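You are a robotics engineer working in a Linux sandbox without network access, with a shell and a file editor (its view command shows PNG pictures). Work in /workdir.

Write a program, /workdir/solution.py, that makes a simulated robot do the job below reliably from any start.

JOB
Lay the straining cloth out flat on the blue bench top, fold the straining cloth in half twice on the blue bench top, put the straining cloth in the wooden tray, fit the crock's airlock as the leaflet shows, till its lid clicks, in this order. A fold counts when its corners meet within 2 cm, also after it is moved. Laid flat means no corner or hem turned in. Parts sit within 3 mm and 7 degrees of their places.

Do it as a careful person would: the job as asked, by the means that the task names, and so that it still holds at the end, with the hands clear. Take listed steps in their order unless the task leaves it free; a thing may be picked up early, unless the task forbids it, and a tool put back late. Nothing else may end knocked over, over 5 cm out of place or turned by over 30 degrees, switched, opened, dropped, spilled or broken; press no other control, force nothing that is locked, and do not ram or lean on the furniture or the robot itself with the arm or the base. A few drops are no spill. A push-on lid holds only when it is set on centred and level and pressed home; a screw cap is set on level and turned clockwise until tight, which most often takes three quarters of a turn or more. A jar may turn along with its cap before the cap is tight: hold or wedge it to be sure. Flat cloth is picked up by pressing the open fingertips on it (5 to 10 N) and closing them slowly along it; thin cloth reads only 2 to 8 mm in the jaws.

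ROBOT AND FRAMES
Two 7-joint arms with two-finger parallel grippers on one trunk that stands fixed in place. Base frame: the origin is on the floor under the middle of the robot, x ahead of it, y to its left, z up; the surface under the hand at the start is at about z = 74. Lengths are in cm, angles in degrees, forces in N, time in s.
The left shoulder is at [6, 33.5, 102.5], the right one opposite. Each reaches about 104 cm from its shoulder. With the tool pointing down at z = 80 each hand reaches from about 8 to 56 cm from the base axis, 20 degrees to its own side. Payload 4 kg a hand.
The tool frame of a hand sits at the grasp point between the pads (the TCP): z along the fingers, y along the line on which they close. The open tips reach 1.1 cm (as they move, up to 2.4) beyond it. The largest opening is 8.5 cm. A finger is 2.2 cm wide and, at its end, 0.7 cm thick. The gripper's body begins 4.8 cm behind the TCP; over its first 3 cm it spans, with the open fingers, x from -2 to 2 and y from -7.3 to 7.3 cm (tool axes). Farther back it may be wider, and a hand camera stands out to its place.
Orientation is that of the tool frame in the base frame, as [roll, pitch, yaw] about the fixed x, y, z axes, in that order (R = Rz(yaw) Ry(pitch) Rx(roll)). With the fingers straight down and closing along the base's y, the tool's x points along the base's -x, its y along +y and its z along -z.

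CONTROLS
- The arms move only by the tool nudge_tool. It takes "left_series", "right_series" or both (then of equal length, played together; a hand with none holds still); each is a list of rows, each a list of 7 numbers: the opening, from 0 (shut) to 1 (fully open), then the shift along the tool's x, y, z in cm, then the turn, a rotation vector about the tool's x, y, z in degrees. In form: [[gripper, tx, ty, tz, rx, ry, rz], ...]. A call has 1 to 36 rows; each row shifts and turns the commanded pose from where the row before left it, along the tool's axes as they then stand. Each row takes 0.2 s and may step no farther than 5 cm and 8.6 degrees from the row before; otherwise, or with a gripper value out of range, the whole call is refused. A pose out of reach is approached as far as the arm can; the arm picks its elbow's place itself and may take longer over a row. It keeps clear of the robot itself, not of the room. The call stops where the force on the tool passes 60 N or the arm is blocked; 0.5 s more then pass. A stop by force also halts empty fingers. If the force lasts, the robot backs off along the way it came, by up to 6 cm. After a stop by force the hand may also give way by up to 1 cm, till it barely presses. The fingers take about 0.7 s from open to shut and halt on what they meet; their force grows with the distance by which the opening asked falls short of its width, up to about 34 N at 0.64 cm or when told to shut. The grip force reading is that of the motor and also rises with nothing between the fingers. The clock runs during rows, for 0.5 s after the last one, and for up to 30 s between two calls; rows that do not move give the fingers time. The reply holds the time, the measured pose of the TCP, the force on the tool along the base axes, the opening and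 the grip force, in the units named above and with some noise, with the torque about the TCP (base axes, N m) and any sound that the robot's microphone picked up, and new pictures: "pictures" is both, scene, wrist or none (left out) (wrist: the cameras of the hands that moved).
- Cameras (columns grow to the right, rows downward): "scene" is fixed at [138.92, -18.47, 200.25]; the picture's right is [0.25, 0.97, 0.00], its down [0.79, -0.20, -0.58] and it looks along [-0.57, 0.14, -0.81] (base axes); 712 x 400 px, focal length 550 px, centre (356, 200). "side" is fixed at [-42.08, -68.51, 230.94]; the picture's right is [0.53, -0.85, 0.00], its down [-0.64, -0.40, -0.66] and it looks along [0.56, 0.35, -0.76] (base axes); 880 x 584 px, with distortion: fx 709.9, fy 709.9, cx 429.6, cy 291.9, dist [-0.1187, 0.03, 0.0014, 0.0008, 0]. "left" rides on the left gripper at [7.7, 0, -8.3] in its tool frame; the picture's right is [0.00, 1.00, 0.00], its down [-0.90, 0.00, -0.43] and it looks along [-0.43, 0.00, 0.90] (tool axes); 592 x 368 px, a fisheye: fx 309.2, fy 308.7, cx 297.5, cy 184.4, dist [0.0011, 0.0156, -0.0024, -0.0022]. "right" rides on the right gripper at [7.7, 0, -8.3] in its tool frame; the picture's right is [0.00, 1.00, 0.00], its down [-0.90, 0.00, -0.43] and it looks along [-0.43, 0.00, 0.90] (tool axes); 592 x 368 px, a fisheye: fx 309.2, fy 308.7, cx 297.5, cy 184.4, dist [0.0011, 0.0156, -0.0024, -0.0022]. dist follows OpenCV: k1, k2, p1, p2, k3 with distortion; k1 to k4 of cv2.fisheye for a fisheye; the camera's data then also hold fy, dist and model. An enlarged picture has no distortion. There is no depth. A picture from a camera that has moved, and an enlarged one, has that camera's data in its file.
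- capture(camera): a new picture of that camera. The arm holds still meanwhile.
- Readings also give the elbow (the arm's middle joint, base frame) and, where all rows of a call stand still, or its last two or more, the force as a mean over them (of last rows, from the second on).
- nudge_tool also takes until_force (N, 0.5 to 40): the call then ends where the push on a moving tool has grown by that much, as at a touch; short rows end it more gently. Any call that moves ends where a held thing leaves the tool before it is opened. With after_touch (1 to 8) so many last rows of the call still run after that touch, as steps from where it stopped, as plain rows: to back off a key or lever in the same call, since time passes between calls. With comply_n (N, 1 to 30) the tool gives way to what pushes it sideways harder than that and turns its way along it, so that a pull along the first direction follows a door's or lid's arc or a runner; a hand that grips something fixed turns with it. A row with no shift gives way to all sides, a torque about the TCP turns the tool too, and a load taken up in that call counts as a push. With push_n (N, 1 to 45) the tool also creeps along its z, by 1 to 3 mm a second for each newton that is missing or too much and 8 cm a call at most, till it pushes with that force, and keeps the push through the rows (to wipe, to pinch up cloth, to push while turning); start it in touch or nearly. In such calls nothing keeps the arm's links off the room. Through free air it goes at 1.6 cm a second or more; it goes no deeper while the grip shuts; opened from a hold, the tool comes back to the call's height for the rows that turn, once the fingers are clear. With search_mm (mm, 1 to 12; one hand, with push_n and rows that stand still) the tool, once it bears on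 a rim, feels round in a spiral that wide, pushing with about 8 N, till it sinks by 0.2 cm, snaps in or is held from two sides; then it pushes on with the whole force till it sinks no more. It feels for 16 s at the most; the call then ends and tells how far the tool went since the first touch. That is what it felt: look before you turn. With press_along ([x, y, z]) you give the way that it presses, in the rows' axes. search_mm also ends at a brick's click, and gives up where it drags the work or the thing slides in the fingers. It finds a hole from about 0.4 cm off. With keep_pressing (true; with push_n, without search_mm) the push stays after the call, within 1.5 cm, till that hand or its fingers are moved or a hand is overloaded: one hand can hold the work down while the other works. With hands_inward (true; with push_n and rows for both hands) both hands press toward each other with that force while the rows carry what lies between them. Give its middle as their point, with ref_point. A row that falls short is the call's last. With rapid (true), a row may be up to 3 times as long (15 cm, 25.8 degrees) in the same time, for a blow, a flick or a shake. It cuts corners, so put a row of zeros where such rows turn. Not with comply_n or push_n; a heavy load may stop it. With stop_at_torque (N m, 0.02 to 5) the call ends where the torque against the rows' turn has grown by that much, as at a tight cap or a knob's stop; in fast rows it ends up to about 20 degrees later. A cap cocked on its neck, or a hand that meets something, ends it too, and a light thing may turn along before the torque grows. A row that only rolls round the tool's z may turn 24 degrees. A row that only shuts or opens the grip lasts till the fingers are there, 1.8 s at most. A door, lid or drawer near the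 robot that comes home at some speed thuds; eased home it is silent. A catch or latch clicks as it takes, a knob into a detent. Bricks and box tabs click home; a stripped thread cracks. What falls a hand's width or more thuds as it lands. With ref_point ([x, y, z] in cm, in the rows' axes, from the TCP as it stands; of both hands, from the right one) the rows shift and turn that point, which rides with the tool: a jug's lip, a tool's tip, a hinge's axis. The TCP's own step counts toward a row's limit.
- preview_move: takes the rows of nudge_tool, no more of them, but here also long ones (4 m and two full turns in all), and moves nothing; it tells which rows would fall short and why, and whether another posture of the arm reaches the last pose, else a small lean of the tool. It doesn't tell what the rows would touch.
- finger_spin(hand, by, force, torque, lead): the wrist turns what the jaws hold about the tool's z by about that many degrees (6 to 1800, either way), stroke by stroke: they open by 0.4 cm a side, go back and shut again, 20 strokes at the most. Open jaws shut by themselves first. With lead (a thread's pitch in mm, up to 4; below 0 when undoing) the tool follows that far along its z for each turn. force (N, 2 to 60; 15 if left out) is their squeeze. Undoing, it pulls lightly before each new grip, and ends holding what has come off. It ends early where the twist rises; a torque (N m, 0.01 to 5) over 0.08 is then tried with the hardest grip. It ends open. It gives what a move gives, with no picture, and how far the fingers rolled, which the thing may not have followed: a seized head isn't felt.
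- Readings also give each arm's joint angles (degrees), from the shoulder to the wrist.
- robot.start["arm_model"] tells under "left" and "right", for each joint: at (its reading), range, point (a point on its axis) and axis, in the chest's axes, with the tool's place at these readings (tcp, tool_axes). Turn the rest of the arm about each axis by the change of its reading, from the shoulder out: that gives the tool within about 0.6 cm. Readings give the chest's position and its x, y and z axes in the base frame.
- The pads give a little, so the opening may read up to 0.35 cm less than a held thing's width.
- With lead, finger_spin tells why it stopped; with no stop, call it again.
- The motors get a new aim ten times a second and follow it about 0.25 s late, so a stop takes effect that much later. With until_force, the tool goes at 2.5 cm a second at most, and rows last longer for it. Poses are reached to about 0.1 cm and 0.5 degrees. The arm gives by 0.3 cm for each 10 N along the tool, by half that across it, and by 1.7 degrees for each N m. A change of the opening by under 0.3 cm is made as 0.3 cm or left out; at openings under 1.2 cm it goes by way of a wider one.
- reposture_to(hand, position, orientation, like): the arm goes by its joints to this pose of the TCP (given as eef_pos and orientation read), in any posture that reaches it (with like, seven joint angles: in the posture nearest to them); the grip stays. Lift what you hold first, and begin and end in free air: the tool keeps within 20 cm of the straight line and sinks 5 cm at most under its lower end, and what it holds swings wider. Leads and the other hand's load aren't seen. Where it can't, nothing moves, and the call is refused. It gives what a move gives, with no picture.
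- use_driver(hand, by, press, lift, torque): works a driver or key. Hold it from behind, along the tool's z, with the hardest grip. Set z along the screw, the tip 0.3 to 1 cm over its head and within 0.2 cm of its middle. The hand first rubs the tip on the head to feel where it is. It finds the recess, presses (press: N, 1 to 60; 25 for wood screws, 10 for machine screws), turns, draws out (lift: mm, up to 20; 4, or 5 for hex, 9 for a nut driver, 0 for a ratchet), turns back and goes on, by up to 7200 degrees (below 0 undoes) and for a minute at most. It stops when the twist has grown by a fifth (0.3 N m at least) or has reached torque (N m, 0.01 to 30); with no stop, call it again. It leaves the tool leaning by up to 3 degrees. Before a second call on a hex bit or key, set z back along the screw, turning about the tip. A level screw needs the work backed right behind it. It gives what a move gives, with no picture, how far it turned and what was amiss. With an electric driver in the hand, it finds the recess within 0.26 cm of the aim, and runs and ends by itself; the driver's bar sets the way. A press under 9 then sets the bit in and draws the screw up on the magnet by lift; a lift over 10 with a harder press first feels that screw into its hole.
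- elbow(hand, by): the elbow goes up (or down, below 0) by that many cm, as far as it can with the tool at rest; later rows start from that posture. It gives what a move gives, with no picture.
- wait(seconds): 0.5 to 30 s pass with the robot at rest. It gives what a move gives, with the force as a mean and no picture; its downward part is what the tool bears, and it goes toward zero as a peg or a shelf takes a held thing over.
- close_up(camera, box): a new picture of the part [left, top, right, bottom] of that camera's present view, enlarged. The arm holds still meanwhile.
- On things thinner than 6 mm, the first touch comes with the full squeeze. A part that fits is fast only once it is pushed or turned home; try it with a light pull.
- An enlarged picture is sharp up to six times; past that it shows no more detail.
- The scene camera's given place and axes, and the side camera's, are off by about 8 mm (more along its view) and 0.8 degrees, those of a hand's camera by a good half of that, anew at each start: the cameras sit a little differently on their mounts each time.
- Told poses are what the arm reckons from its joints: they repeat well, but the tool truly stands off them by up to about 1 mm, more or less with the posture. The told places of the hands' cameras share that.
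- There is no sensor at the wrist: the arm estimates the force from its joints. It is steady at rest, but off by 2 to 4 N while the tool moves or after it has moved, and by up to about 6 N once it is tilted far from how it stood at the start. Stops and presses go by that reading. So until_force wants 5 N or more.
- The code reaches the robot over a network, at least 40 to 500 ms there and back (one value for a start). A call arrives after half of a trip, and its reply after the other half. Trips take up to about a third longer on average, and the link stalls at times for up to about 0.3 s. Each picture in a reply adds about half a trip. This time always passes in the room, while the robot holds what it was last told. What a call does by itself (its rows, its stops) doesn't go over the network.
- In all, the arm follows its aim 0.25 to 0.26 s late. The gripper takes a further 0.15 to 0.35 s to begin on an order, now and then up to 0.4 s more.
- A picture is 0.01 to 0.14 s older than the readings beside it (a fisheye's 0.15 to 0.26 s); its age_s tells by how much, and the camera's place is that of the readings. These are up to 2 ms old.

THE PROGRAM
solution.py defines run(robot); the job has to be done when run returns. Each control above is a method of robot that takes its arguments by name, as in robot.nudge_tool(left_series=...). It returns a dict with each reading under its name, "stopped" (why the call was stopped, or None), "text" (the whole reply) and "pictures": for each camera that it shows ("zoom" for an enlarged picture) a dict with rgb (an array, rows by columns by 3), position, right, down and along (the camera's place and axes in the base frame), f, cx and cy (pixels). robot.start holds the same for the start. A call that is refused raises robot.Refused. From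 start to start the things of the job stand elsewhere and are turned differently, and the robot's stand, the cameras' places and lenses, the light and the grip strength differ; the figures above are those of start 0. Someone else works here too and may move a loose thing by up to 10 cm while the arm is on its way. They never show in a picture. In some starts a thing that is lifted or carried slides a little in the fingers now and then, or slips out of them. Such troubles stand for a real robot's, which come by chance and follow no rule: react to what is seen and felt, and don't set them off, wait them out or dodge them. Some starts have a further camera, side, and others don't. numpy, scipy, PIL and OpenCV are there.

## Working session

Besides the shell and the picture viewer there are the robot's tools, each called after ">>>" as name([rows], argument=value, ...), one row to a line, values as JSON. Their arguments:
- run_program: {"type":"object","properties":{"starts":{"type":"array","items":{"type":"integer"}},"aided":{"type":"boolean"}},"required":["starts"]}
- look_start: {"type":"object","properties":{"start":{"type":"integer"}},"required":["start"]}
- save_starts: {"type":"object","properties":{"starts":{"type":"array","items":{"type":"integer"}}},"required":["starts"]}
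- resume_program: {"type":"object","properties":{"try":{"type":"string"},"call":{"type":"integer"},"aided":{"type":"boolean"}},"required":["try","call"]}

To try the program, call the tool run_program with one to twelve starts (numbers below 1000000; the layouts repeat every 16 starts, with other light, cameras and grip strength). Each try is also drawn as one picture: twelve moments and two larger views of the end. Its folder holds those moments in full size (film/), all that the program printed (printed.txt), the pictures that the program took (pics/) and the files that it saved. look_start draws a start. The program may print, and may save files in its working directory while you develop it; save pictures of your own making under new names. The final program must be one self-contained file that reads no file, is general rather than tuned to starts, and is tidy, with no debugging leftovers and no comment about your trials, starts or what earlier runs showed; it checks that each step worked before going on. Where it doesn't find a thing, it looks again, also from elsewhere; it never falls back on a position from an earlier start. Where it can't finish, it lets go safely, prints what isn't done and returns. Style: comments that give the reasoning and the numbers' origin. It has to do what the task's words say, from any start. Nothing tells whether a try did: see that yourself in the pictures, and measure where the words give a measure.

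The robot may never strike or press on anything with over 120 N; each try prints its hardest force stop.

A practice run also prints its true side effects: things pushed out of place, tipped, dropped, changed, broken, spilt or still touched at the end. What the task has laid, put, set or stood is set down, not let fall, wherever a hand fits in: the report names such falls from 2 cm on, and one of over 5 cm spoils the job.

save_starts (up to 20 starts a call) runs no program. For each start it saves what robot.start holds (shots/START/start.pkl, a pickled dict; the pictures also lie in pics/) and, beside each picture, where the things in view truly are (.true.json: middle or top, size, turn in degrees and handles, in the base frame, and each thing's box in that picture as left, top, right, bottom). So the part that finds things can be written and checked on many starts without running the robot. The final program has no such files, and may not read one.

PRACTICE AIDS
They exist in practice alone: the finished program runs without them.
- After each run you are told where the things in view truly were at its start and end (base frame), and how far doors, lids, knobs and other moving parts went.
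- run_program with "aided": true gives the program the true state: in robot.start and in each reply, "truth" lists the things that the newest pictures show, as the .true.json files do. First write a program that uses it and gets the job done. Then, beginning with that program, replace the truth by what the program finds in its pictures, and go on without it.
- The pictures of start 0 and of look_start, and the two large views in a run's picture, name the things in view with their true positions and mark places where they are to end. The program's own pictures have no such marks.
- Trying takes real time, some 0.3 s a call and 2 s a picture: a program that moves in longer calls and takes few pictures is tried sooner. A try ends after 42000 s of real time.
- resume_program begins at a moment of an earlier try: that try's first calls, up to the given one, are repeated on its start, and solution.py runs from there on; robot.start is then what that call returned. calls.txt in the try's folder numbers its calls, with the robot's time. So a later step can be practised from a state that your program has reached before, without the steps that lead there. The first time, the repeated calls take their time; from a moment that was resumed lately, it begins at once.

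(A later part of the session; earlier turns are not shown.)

View /workdir/v/a.png

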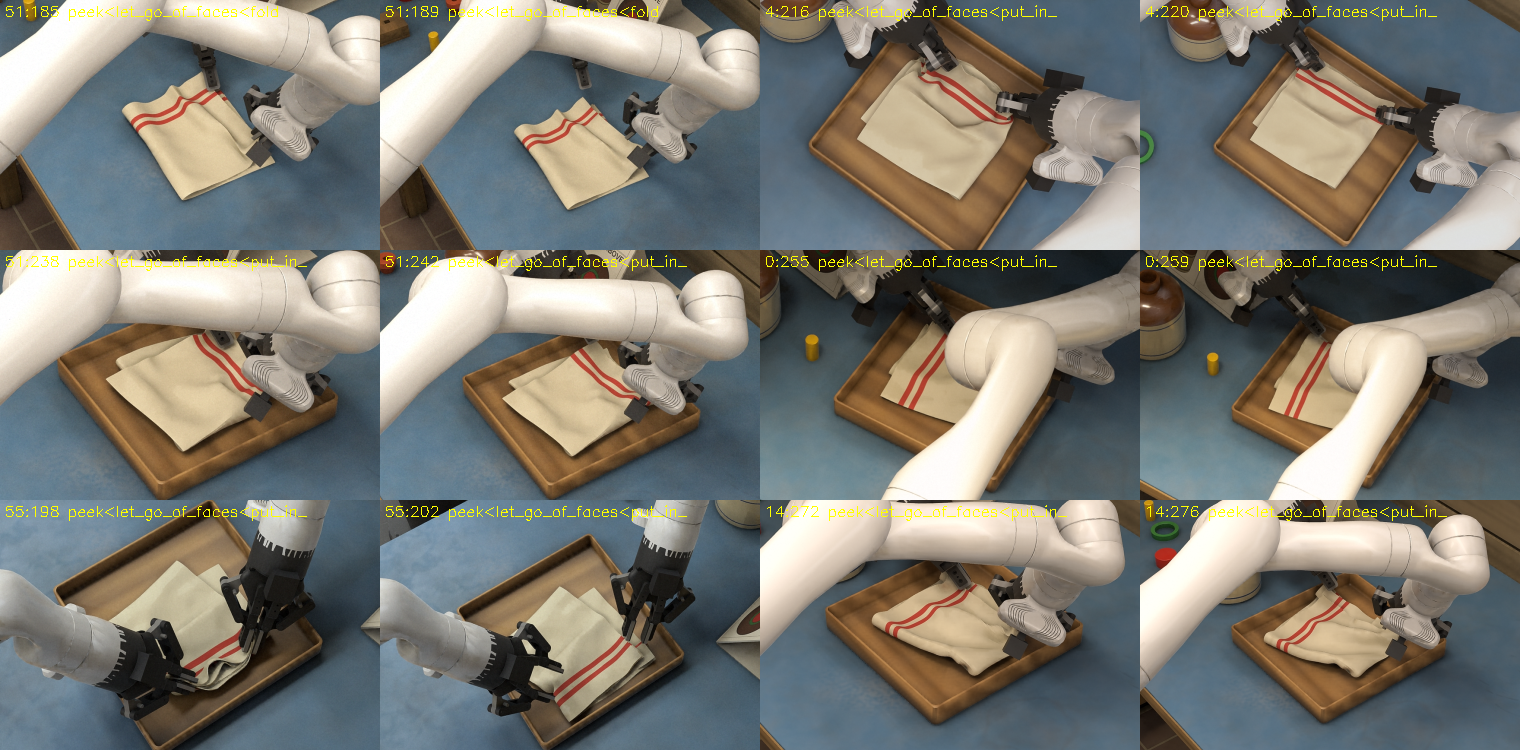

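```bash
cd /workdir; wc -l src/*.py; cat src/h_cloth.py
```

```text
   233 src/a_geom.py
   160 src/b_arms.py
   197 src/c_see.py
   144 src/d_find.py
    44 src/e_circle.py
   145 src/f_cloth_see.py
   142 src/g_site.py
   560 src/h_cloth.py
   369 src/i_airlock.py
    46 src/j_run.py
  2040 total
# -------------------------------------------------------------------------------------- handling the cloth

# A pinch from above crumples what it takes, so it serves only to open the heap. For the rest the cloth is slid
# over the bench's edge and taken by its faces, the fingers pointing along that edge.
PINCH = 5.0                             # opening that gathers enough cloth to hold
BEFORE_EDGE = FINGER_HALF + 0.3         # from the bench's edge to the middle of the fingers
LOW_DIP, HIGH_DIP = 22, 58              # of the fingers: beside the bench, and with the hand's body over it
TOE = 7                                 # keeps the hand's body clear of the bench's edge
LAYER = 0.2                             # the cloth's thickness
MISS = 2.0                              # from the task
ROLLED = -162                           # the held edge turned over, as far as the last joint allows

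Pinch = namedtuple('Pinch', 'cost xy azimuth way inward')

# A grip by the faces: how far the cloth overhangs, how far the fingertips reach in from its side, how much each
# hand then gives in (shutting draws the cloth taut), the opening, and how high over the bench the fingers meet.
Grip = namedtuple('Grip', 'overhang bite slack opening height')
SINGLE = Grip(2.0, 2.5, 0.4, 6.5, 0.2)  # most of a finger's width; more than that droops and gets creased
DOUBLE = Grip(2.0, 2.5, 0.6, 6.5, 0.3)
PACKET = Grip(2.7, 3.2, 0.6, 7.5, 0.5)  # deeper, for layers that lie up to 1.5 cm back, and wider, for the bend
BEND = 1.7                              # height of a fold's round bend


def face_approach(hand, xy, opening):
    """From above to beside the cloth. Tipping over far from the body leads the wrist round its limits."""
    x, y = xy
    s = SIDE[hand]
    return [dipped(hand, lambda dip: tip_at(tip, sideways(hand, dip, 0, toe), opening), dip) for tip, dip, toe in (
        ((58, y + 14 * s, 99), 48, 0), ((55, y + 4 * s, 96), 27, 0), ((max(46, x + 6), y + 4 * s, 93), LOW_DIP, 0),
        ((max(38, x + 2), y + 3.5 * s, TOP + 14), LOW_DIP, -2), ((x - 1.3, y + 3 * s, TOP + 8), LOW_DIP, -4),
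        ((x - 1.3, y + 3 * s, TOP + 3), LOW_DIP, 2), ((x - 1, y + 3 * s, TOP - 0.4), LOW_DIP, TOE))]


def face_closing(hand, xy, grip):
    """In over the corner and shut. The hand gives way meanwhile, so the lower fingertip rises straight up."""
    R, dip = sideways(hand, LOW_DIP, 0, TOE), math.radians(LOW_DIP)
    gaps = [grip.opening * k for k in (1, 0.8, 0.62, 0.45, 0.28, 0.14, 0)]

    def place(gap):
        inward = gap / 2 * math.sin(dip) + (TIP - tip_length(gap)) * math.cos(dip)
        return np.r_[xy + inward * unit(R[:2, 2]), TOP + grip.height - 0.09 * gap]

    # The fingers follow an order about a row later than the arm.
    return ([tip_at(place(gaps[0]), R, gaps[0], 4)]
            + [tip_at(place(was), R, gap) for was, gap in zip(gaps, gaps[1:] + [0])] + [Way(rows=2)])


def face_hold(hand, xy, height, dip, roll, toe=0):
    tip = np.r_[xy, TOP + height]
    return dipped(hand, lambda dip: above(xy, height, within_reach(hand, tip, sideways(hand, dip, roll, toe), AHEAD)),
                  dip)


def face_release(hand, way, gap=2.0):
    """Open with the lower finger staying where it is, and draw that finger out from under the cloth."""
    opened, out = way.p + way.R[:, 1] * np.sign(way.R[2, 1]) * gap / 2, LEFT * SIDE[hand]
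    return [Way(opened + out * aside + UP * up, way.R, gap, rows)
            for aside, up, rows in ((0, 0, 3), (0, 0, 2), (2.5, 0.9, 4), (3.2, 4, 1))]


def fold_ways(hand, start, end, last=0.5):
    """An arch a little inside the half circle, so the cloth is never taut; the hand rolls over with the edge."""
    arch = [(-0.96, 0.22), (-0.7, 0.56), (-0.35, 0.82), (0, 0.93), (0.35, 0.82), (0.7, 0.52), (0.92, 0.25), (1, 0.1)]
    ways = [face_hold(hand, start + (end - start) * (1 + along) / 2, max(last, height * distance(start, end) / 2),
                      np.interp(k, [0.4, 0.9], [LOW_DIP, HIGH_DIP]), max(ROLLED, -198 * k), TOE * (1 - 2 * k))
            for k, (along, height) in zip(np.arange(1, 9) / 8, arch)]
    return ways + [above(end, last, ways[-1].R)]


def draw_places(depth=LENGTH):
    """Drawing the cloth up over the bench's edge strokes it out. x from that edge and height of the grips, in two
    stages: hanging free and lowered in front of the bench, then drawn in until the tail lies 1 cm inside the edge.
    """
    return [(-3.2, 39), (-3.2, 14)], [(3, 4.5), (20, 4), (depth - 0.2, 4), (depth + 0.8, 2.5), (depth + 0.8, 0.4)]


def pinch_choices(hand, cloth, target, closing, posts, turn=0.0):
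    """Ways to pinch as near to target as both fingers land on cloth, if possible along closing; best first.

    turn is how far the cloth will be turned afterward.
    """
    spots, choices = target + grid(7, 0.35), []
    for azimuth in range(-90, 91, 15):
        wide, along = heading(azimuth), heading(azimuth + 90)
        feet = np.array([s * (PINCH / 2 + 0.6) * along + k * wide for s in (1, 0, -1) for k in (-0.7, 0.7)])
        off = distance(spots, target) + 20 * (1 - cloth.plan.at(cloth.mask, spots[:, None] + feet).min(1))
        xy = spots[off.argmin()]
        for lean in (-15, 0, 15, 25, 35, 45):
            way = touching(xy, 0, downward(azimuth, lean), PINCH)
            cost = (off.min() + 2.5 * abs(wide @ closing) + 0.02 * abs(lean - 10) + 0.004 * abs(azimuth + turn)
                    + 3 * strain(hand, way) + 2 * max(0, 1.5 - clearance(way, posts)))
            choices.append(Pinch(cost, xy, azimuth, way, along * np.sign(along @ (cloth.centre - xy))))
    return sorted(choices, key=lambda choice: choice.cost)[:30]


def pinch_pair(cloth, targets, posts):
    """Cost and pinches of the best way to take hold at two targets, each a place and a direction of closing."""
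    turn = wrap(90 - angle_of(targets[0][0] - targets[1][0]))
    lefts, rights = (pinch_choices(hand, cloth, *target, posts, turn) for hand, target in zip(HANDS, targets))
    best, right_arms = (np.inf, None), [arm_balls('right', right.way) for right in rights]
    for left in lefts:
        left_arm = arm_balls('left', left.way)
        for right, right_arm in zip(rights, right_arms):
            if left.cost + right.cost < best[0]:
                room = arms_apart(left_arm, right_arm)
                cost = left.cost + right.cost + 2 * max(0, 4 - room)
                if room > 1.5 and cost < best[0]:
                    best = (cost, {'left': left, 'right': right})
    return best


class ClothWork:
    """Laying flat, folding and putting away, all done in one lane of the bench."""

    def __init__(self, site):
        self.site, self.arms, self.edge = site, site.arms, site.bench.edge
        self.lane = None
        self.choose_lane(LENGTH, WIDTH)

    def choose_lane(self, depth, width):
        """y of the lane: as far left, for the left arm's reach, as leaves that hand room by the small things."""
        middle, posts = (self.site.bench.left + self.site.bench.right) / 2, posts_of(self.site.things)

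        def room(lane):
            start = np.array([self.edge - BEFORE_EDGE, lane + width / 2 - SINGLE.bite + 1])
            draw = [face_hold('left', start + (depth + 2.2 - x, 0), 0.4, HIGH_DIP, ROLLED, -TOE)
                    for x in (0, 3.5, 9, 15, 21, 27)]
            ways = (face_approach('left', start, SINGLE.opening) + fold_ways('left', start, start + (depth - 1.2, 0))
                    + draw + face_release('left', draw[0]) + face_release('left', draw[1]))
            return min(1.5, min(clearance(way, posts) for way in ways))

        # The right half of the bench is free, and 6 cm more; that has to hold the cloth, or the tray once it is
        # folded. Farther right, the other hand would meet the tray at the far end of a cloth that lies lengthwise.
        self.lane = max(middle - np.arange(13 if width > 25 else 7, 21 if depth == LENGTH else 24), key=room)

    def both(self, ways, hands=HANDS):
        return {hand: ways(hand) for hand in hands}

    def down(self, hands):
        return unit(np.mean([-self.arms.R[hand][2] for hand in hands], 0)).tolist()

    def holders(self):
        return [hand for hand in HANDS if self.arms.opening[hand] == 0 and self.arms.gap(hand) > 0.05]

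    def check_hold(self):
        if len(self.holders()) < 2:
            raise Trouble('a hand does not hold the cloth')

    def width(self):
        return distance(self.arms.tip('left'), self.arms.tip('right'))

    # ---- sliding

    def slide(self, spots, pivot, target, turn):
        """Press the cloth with shut fingers at two spots, and move it so that pivot goes to target."""
        arms = self.arms

        def pose(hand, k, height, dip):
            xy = pivot + (target - pivot) * k + spun(spots[hand] - pivot, turn * k)
            R = turned(UP, turn * (k - 0.5)) @ sideways(hand, dip)
            return touching(xy, height, within_reach(hand, np.r_[xy, TOP + height], R))

        dip = max((80, 70, 60),
                  key=lambda dip: min(4, arms_apart(*(arm_balls(hand, pose(hand, 1, 0, dip)) for hand in HANDS))))
        arms.go(self.both(lambda hand: [arms.raised(hand, 95)] + [pose(hand, 0, z, dip) for z in (20, 3)]))
        arms.play(self.both(lambda hand: [pose(hand, 0, 0.7, dip)]), 1.1)
        steps = np.linspace(0, 1, int(abs(turn) / 5) + 2)[1:]
        # The force reading is off by up to 4 N, and with less than 3 N the fingers slip on the cloth.
        stopped = arms.play(self.both(lambda hand: [Way(rows=8)] + [pose(hand, k, 0.7, dip) for k in steps] + [Way()]),
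                            1.5, push_n=8, press_along=self.down(HANDS))
        apart = unit(arms.p['left'] - arms.p['right'])
        arms.play(self.both(lambda hand: [arms.shifted(hand, 1.5 * UP),
                                          arms.shifted(hand, 6 * UP + 2 * SIDE[hand] * apart)]))
        self.site.cloth_y += target[1] - pivot[1]
        peek('slid')  #DEV
        if stopped:
            raise Trouble('sliding the cloth was stopped')

    def quarter_turn(self, outline):
        """Turn the folded cloth to the left.

        Each hand presses near the side that goes ahead, so nothing buckles. On the small packet the hands would
        cross that way, but it is stiff enough to be pressed by its other diagonal.
        """
        middle, (depth, width) = outline.corners.mean(0), outline.size
        self.choose_lane(width, depth)
        spot = spun((5 - depth / 2, width / 2 - 5) if width > 25 else (5, 5), outline.angle)
        self.slide(self.both(lambda hand: middle + SIDE[hand] * spot), middle,
                   np.array([self.edge + 3 + width / 2, self.lane]), 90 - outline.angle)
        return self.see(outline.size[::-1])

    def slide_near_side(self, outline, x):
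        """Bring the near side to x, square and into the lane, each hand leading with the side that goes ahead."""
        left, right = outline.corners[:2]
        near, angle = (left + right) / 2, angle_of(left - right) - 90 if outline.size[1] > 23 else outline.angle
        spots = {}
        for hand, corner, gap in zip(HANDS, outline.corners, outline.gaps[::-1]):
            along = 6.5 if corner[0] > x - 0.9 else max(6.5, outline.size[0] - gap - 6.5)
            spots[hand] = corner + spun((along, -4.5 * SIDE[hand]), angle)
        self.slide(spots, near, np.array([x, np.clip(near[1], self.lane - 2, self.lane)]), -angle)

    def see(self, size):
        """The outline of the cloth, which has to be a rectangle of this size."""
        cloth = self.site.see_cloth()
        outline = cloth.outline([size])
        note(cloth, outline)  #DEV
        if outline.spill > 3 or outline.gaps[2:].max() > 3:
            raise Trouble('the cloth has lost its shape')
        return outline

    def see_front(self, size):
        cloth = self.site.see_cloth()
        note(cloth, cloth.front(size[0]))  #DEV
        return cloth.front(size[0])

    def at_edge(self, outline, overhang, see):
        """Slide the cloth so that it overhangs. Returns the outline there.

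        What overhangs droops out of sight, so the amount has to come from the slide, which is good to 3 mm, and
        that has to begin with the near side wholly on the bench.
        """
        self.choose_lane(*outline.size)
        for _ in range(6):
            x = outline.corners[:2, 0]
            on_bench = x.min() > self.edge + 0.3
            self.slide_near_side(outline, self.edge - overhang if on_bench else x.mean() + 4.5)
            outline = see(outline.size)
            over = self.edge - outline.corners[:2, 0]
            if on_bench and over.min() > -0.1 and over.max() < overhang + 1.3:
                return outline
        raise Trouble("the cloth would not slide to the bench's edge")

    def turn_back(self, outline, k):
        """A pinch can leave a corner creased over. One hand holds the cloth down and the other strokes it back."""
        arms, corner = self.arms, outline.corners[k]
        hand, other = HANDS if k in (0, 3) else HANDS[::-1]
        inward = unit(outline.corners[k - 1] - corner) + unit(outline.corners[k - 3] - corner)

        def pose(hand, inside, height):
            xy = corner + inside * inward
            return touching(xy, height, within_reach(hand, np.r_[xy, TOP + height], sideways(hand, 70)))

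        arms.go({each: [arms.raised(each, 95), pose(each, inside, 20), pose(each, inside, 3)]
                 for each, inside in ((hand, 3.3), (other, 15))})
        arms.play({other: [pose(other, 15, 0.7)]}, 1.1)
        arms.play({other: [Way(rows=8)]}, push_n=7, press_along=self.down([other]), keep_pressing=True)
        peek('pinned')  #DEV
        arms.play({hand: [pose(hand, 3.3, LAYER + 0.15), pose(hand, -0.5, LAYER), pose(hand, -1, 3)]}, 0.7)
        arms.play(self.both(lambda each: [arms.shifted(each, 1.5 * UP), arms.shifted(each, 7 * UP)]))

    # ---- taking hold and letting go

    def take_corners(self, outline, grip, see, meanwhile=None):
        """Take the near corners by their faces. Returns the outline at that time and where the fingertips belong."""
        arms = self.arms
        for _ in range(3):
            outline = self.at_edge(outline, grip.overhang, see)
            if meanwhile:
                meanwhile()
            tips = {hand: np.array([self.edge - BEFORE_EDGE, corner[1] - grip.bite * SIDE[hand]])
                    for hand, corner in zip(HANDS, outline.corners)}
            approach = self.both(lambda hand: face_approach(hand, tips[hand], grip.opening))
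            arms.go(self.both(lambda hand: [arms.raised(hand, 98), approach[hand][0]]), 4.8, 1.5)
            arms.lift_elbow('right', 25)
            arms.lift_elbow('left', 8)
            arms.go_warily(self.both(lambda hand: approach[hand][1:5]), 4.5)
< truncated lines 279-305 >
... * LEFT
            return [eased(hand, tip_at(tip, within_reach(hand, tip, held[hand].R)))]

        arms.play(self.both(clear))
        arms.rest()

    def pinch(self, pinches):
        """Press with 7 N and shut slowly, the inner finger staying put, so that only the rim is drawn in."""
        arms = self.arms

        def pose(hand, height, attempt=0):
            return touching(pinches[hand].xy + 0.7 * attempt * pinches[hand].inward, height, pinches[hand].way.R, PINCH)

        def high(hand):
            xy = pinches[hand].xy
            return above(xy, 22, within_reach(hand, np.r_[xy, TOP + 22], pinches[hand].way.R), PINCH)

        def stroke(hand):
            inward, fingers = np.r_[pinches[hand].inward, 0], arms.R[hand][:, 2]
            return [Way(rows=4)] + [
                arms.shifted(hand, inward * (PINCH - gap) / 2 - fingers * (tip_length(gap) - tip_length(PINCH)), gap)
                for gap in np.linspace(PINCH, 0, 9)[1:]] + [Way(rows=2)]

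        empty = list(pinches)
        arms.go(self.both(lambda hand: [arms.raised(hand, 98), high(hand), pose(hand, 10)], empty))
        for attempt in range(3):
            arms.play(self.both(lambda hand: [pose(hand, 2.5, attempt)], empty), 3)
            arms.play(self.both(lambda hand: [pose(hand, 0.45, attempt)], empty), 1.1)
            arms.play(self.both(stroke, empty), push_n=7 + attempt, press_along=self.down(empty))
            arms.play(self.both(lambda hand: [arms.shifted(hand, 0.25 * UP)], empty))
            arms.squeeze(empty)
            empty = [hand for hand in empty if arms.gap(hand) < 0.18]       # two layers read 0.24 or more
            if not empty:
                return
            arms.play(self.both(lambda hand: [Way(gap=3), arms.shifted(hand, 2 * UP, PINCH)], empty))
        self.let_go(pinches)
        raise Trouble('the pinch took no cloth')

    def let_go(self, hands):
        """Open outward, so that the inner finger doesn't push the cloth, and rise."""
        arms = self.arms
        arms.play(self.both(lambda hand: [arms.shifted(hand, 1.7 * SIDE[hand] * LEFT + z * UP, 3.4, rows)
                                          for z, rows in ((0, 3), (0, 1), (2, 2), (6, 1))], hands))

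    def carried(self, hand, x, height, width, azimuth=0.0):
        xy = np.array([self.edge + x, self.lane + SIDE[hand] * width / 2])
        R = sideways(hand, 80, -SIDE[hand] * azimuth)
        return above(xy, height, within_reach(hand, np.r_[xy, TOP + height], R))

    def lay_down(self):
        """Lift whatever is held clear, and lay it down along the lane. This also gives a heap a new shape."""
        arms, hands = self.arms, self.holders()
        idle = [hand for hand in HANDS if hand not in hands]
        if idle:
            arms.play(self.both(lambda hand: [Way(gap=3.4), arms.shifted(hand, 4 * SIDE[hand] * LEFT + 3 * UP)], idle))
            arms.rest(idle)
        if hands:
            width = min(self.width(), 24) if len(hands) == 2 else 8
            x = min(14, np.mean([arms.tip(hand)[0] for hand in hands]) - self.edge)
            before_tray = self.site.tray.centre[1] > self.lane - 15
            for stage in ([(x, 46)], [(8, 46), (8, 3)] if before_tray else [(14, 46), (22, 20), (32, 3)]):
                arms.play(self.both(lambda hand: [self.carried(hand, *place, width) for place in stage], hands), 3)
            self.let_go(hands)
            self.site.cloth_y = self.lane
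            arms.rest()

    # ---- laying flat

    def pinch_pass(self, pinches):
        """Pinch with both hands, stretch the cloth between them and draw it over the edge."""
        arms = self.arms
        self.choose_lane(LENGTH, WIDTH)
        self.pinch(pinches)
        left, right = (pinches[hand].xy for hand in HANDS)
        width, x = np.clip(self.width(), 10, 24), (left[0] + right[0]) / 2 - self.edge
        turn = wrap(90 - angle_of(left - right))

        def pose(hand, x, height):
            untwisted = pinches[hand].azimuth + turn        # more than a quarter turn from there rolls the side in
            return self.carried(hand, x, height, width, np.clip(0, untwisted - 90, untwisted + 90))

        arms.go(self.both(lambda hand: [arms.shifted(hand, 5 * UP), pose(hand, x / 2 + 5, 24), pose(hand, 10, 39)]),
                4, 0.8)
        self.check_hold()
        apart = LEFT * (33 - width) / 2
        arms.play(self.both(lambda hand: [arms.shifted(hand, SIDE[hand] * apart)]), 0.5, until_force=6)
        width = self.width() - 0.8
        arms.squeeze(HANDS)
        self.check_hold()
        peek('taut')  #DEV
        for stage, step in zip(draw_places(), (3.5, 2.5)):
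            arms.go(self.both(lambda hand: [pose(hand, *place) for place in stage]), step, 1)
            self.check_hold()
        self.let_go(HANDS)
        self.site.cloth_y = self.lane

    def draw_by_faces(self, tips, lane, hang, draw):
        """Lift what is held by its faces, hang it in front of the bench and draw it in, as draw_places tells."""
        arms, half = self.arms, (tips['left'][1] - tips['right'][1]) / 2

        def pose(hand, x, height, dip, roll):
            y = np.interp(height, [22, 39], [lane, max(lane, -20)])         # high up, the right wrist needs that
            return face_hold(hand, np.array([self.edge + x, y + half * SIDE[hand]]), height, dip, roll, -TOE)

        lift = [(0, 7, LOW_DIP, -20), (1, 14, 24, -45), (2, 22, 26, -70), (-1, 31, 28, -90)]
        arms.go_warily(self.both(lambda hand: [pose(hand, *place) for place in lift if place[1] <= hang[0][1]]), 2.5)
        self.check_hold()
        arms.go_warily(self.both(lambda hand: [pose(hand, *place, 30, -90) for place in hang]), 3.5)
        self.check_hold()
        peek('hung')  #DEV
        arms.go(self.both(lambda hand: [pose(hand, *place, HIGH_DIP, ROLLED) for place in draw]), 2.5, 1)
        self.check_hold()

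    def face_pass(self, front):
        """Take the near corners by their faces and draw the cloth over the edge."""
        tips = self.take_corners(front, SINGLE._replace(slack=0.2), self.see_front)[1]
        self.draw_by_faces(tips, self.lane, *draw_places(front.size[0]))
        self.let_go_of_faces()

    def reshuffle(self, cloth):
        """Lift the cloth by the point that sticks out most, which is likely to be a corner."""
        target = cloth.rim[distance(cloth.rim, cloth.centre).argmax()]
        best = self.both(lambda hand: pinch_choices(hand, cloth, target, unit(target - cloth.centre),
                                                    self.site.posts())[0])
        hand = min(HANDS, key=lambda hand: best[hand].cost)
        self.arms.rest()
        self.pinch({hand: best[hand]})
        self.arms.play({hand: [self.arms.shifted(hand, 5 * UP)]})
        self.lay_down()

    def best_side(self, cloth, outline, tried):
        """The side that is most nearly all there, and pinches at its ends. The far one was held last: least likely."""
        posts, options = self.site.posts(), []
        if outline is None:                             # too crumpled to show its shape, but stripes mark the hems
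            ends = cloth.hem_ends()
            if ends:
                options.append((*pinch_pair(cloth, [(end, across(run)) for end, run in ends], posts), 'hem'))
        else:
            for side, ends in {'near': [0, 1], 'right': [1, 2], 'left': [3, 0], 'far': [3, 2]}.items():
                cost, pinches = pinch_pair(cloth, [(outline.tips[k], unit(outline.corners[k] - cloth.centre))
                                                   for k in ends], posts)
                missing = distance(*outline.corners[ends]) - distance(*outline.tips[ends])
                cost = missing + 0.2 * outline.gaps[ends].sum() + cost / 3 + 3 * tried.count(side) + 4 * (side == 'far')
                options.append((cost, pinches, side))
        print('SIDES', [(side, round(float(cost), 1)) for cost, _, side in options])  #DEV
        _, pinches, side = min(options, key=lambda option: option[0], default=(0, None, None))
        return side, pinches

    def lay_flat(self):
        """Returns the outline once all four corners show and every side has its length.

        A pass straightens the side that hangs down, but not one beside it that is turned in. Pinches keep turning
        sides in, so the faces are taken whenever the near side is straight, even if that holds such a flap fast:
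        the next pass, by another side, then lets it hang.
        """
        best, moves, since = 0, [], 0                   # since counts the moves when the cloth last got more open
        for _ in range(20):
            cloth = self.site.see_cloth()
            outline = cloth.outline(WHOLE) if cloth.open >= 0.45 else None
            note(cloth, outline)  #DEV
            if cloth.open > best + 0.03:
                best, since = cloth.open, len(moves)
            # Clean corners read within 0.5 cm of the rectangle's, turned ones 1.2 or more. Between lie those
            # that keep a curl, and these have to do once stroking hasn't taken it out.
            allowed = min(1.1, 0.8 + 0.1 * moves.count('stroke'))
            spread = outline and outline.spill < 2 and max(np.tile(outline.size[::-1], 2) - sides_of(outline)) < 1.3
            if spread and outline.gaps.max() <= allowed:
                return outline
            front = cloth.front(outline.size[0]) if cloth.open > 0.55 else None
            print('FRONT', front and (front.angle, front.size, front.gaps), moves)  #DEV
            repeats = 3 if front and front.size[1] > outline.size[1] - 2 else 1
            try:
                if len(moves) - since > 6:
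                    best = 0
                    self.reshuffle(cloth)
                elif spread and outline.gaps.max() < 2.2 and moves[-1:] == ['faces']:
                    moves.append('stroke')
                    for k in np.flatnonzero(outline.gaps > allowed):
                        self.turn_back(outline, k)
                elif (front and front.gaps[:2].max() < 1.7 and front.size[1] > 23
                      and moves[-repeats:] != ['faces'] * repeats):
                    moves.append('faces')
                    self.face_pass(front)
                else:
                    side, pinches = self.best_side(cloth, outline, moves[since:])
                    moves.append(side)
                    if pinches:
                        self.pinch_pass(pinches)
                    else:
                        self.reshuffle(cloth)
            except Trouble as trouble:
                print('Laying the cloth flat:', trouble)
                self.lay_down()
        raise Trouble('the cloth would not lie flat')

    # ---- folding and putting away

    def fold(self, outline, grip):
        """Fold the near side onto the far one. Returns the new outline."""
        arms, second = self.arms, grip is DOUBLE
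        outline, tips = self.take_corners(outline, grip, self.see)
        far, forward = dict(zip(HANDS, outline.corners[:1:-1])), heading(outline.angle)
        # What lies beyond the fingers, and the length that the raised edge gives back as it settles.
        short = grip.overhang - BEFORE_EDGE + (0.7 if second else 0.5)

        def ways(hand):
            if second and hand == 'right':              # all four corners meet on the left; here lie the bends
                width = distance(*tips.values())
                return fold_ways(hand, tips[hand], far['left'] - short * forward
                                 - (grip.bite + grip.slack + width) * across(forward), BEND + 0.1)
            return fold_ways(hand, tips[hand], far[hand] - short * forward
                             - (grip.bite + grip.slack) * SIDE[hand] * across(forward), grip.height * 2 + 0.1)

        arms.go_warily(self.both(lambda hand: ways(hand)[:4]), 2.5)
        self.check_hold()
        arms.go(self.both(lambda hand: ways(hand)[4:5]), 2, 0.7); wrists('arch4')  #DEV
        arms.go(self.both(lambda hand: ways(hand)[4:6]), 2, 0.7)
        # Taking hold may have drawn the far corners in by 2 cm. From here each hand's camera sees its own.
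        counting = ['left'] if second else HANDS
        for hand in counting:
            far[hand] = corner_near(self.site.eyes.whole(hand), far[hand], -forward, -SIDE[hand] * across(forward))
            print('FAR', hand, far[hand], 'was', outline.corners[3 - HANDS.index(hand)], _cloth())  #DEV
        arms.go(self.both(lambda hand: ways(hand)[6:]), 2, 0.7)
        self.check_hold()
        self.let_go_of_faces(bend=second)
        folded = self.see(outline.size * (0.5, 1))
        # Corners that miss each other by d make the whole wider by d, or deeper by half of it; the bend takes 1 cm.
        # One that goes too far also shows as such.
        misses = sides_of(folded) * (1, 2, 1, 2) + (0, 1, 0, 1) - np.tile(outline.size[::-1], 2)
        if second:
            misses = [sides_of(folded)[2] - sides_of(outline)[2], misses[3]]
        beyond = [distance(corner, far[hand]) for hand, corner in zip(counting, folded.corners[:1:-1])]
        print('MISSES', np.array(misses), np.array(beyond))  #DEV
        if max(*misses, *beyond) > MISS:
            raise Trouble('the corners of the fold do not meet')
        return folded

    def fold_twice(self, outline):
        return self.fold(self.quarter_turn(self.fold(outline, SINGLE)), DOUBLE)

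    def put_in_tray(self, packet):
        """Turn the packet so that the left hand can hold its four corners together, and draw it in over the wall."""
        site, packet = self.site, self.quarter_turn(packet)
        depth = packet.size[0]
        behind = self.edge - PACKET.overhang + depth + 2.5 + TRAY_SIDE / 2
        tips = self.take_corners(packet, PACKET, self.see_front, lambda: site.move_tray((behind, self.lane), 0))[1]
        (x, y), floor, wall = site.tray.centre - (self.edge, 0), TRAY_FLOOR - TOP, TRAY_TOP - TOP
        end = x + depth / 2 - (PACKET.overhang - BEFORE_EDGE)
        self.draw_by_faces(tips, y, [(-3.2, 22), (-3.2, 13)],
                           [(3, wall + 2), (x - 7, wall + 2), (end - 1, wall), (end, 2.5), (end, floor + 0.5)])
        self.let_go_of_faces(bend=True)
        self.check_in_tray(packet.size)

    def check_in_tray(self, size):
        self.site.see_tray()
        tray = self.site.tray
        picture = self.site.eyes.enlarged('right', np.r_[tray.centre, TRAY_FLOOR], 16)
        plan = Plan(picture, tray.centre, 16, TRAY_FLOOR + 0.6)
        mask = cloth_mask(plan, abs(spun(plan.points - tray.centre, -tray.angle)).max(2) < TRAY_SIDE / 2)
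        cloth = None if mask is None else Cloth(plan, mask)
        outline = cloth and cloth.outline([size])
        note(cloth, outline)  #DEV
        if not outline or outline.spill > 2.5 or outline.gaps.max() > 2.5:
            if cloth:
                self.reshuffle(cloth)                   # this puts it back on the bench
            raise Trouble('the cloth does not lie folded in the tray')
```

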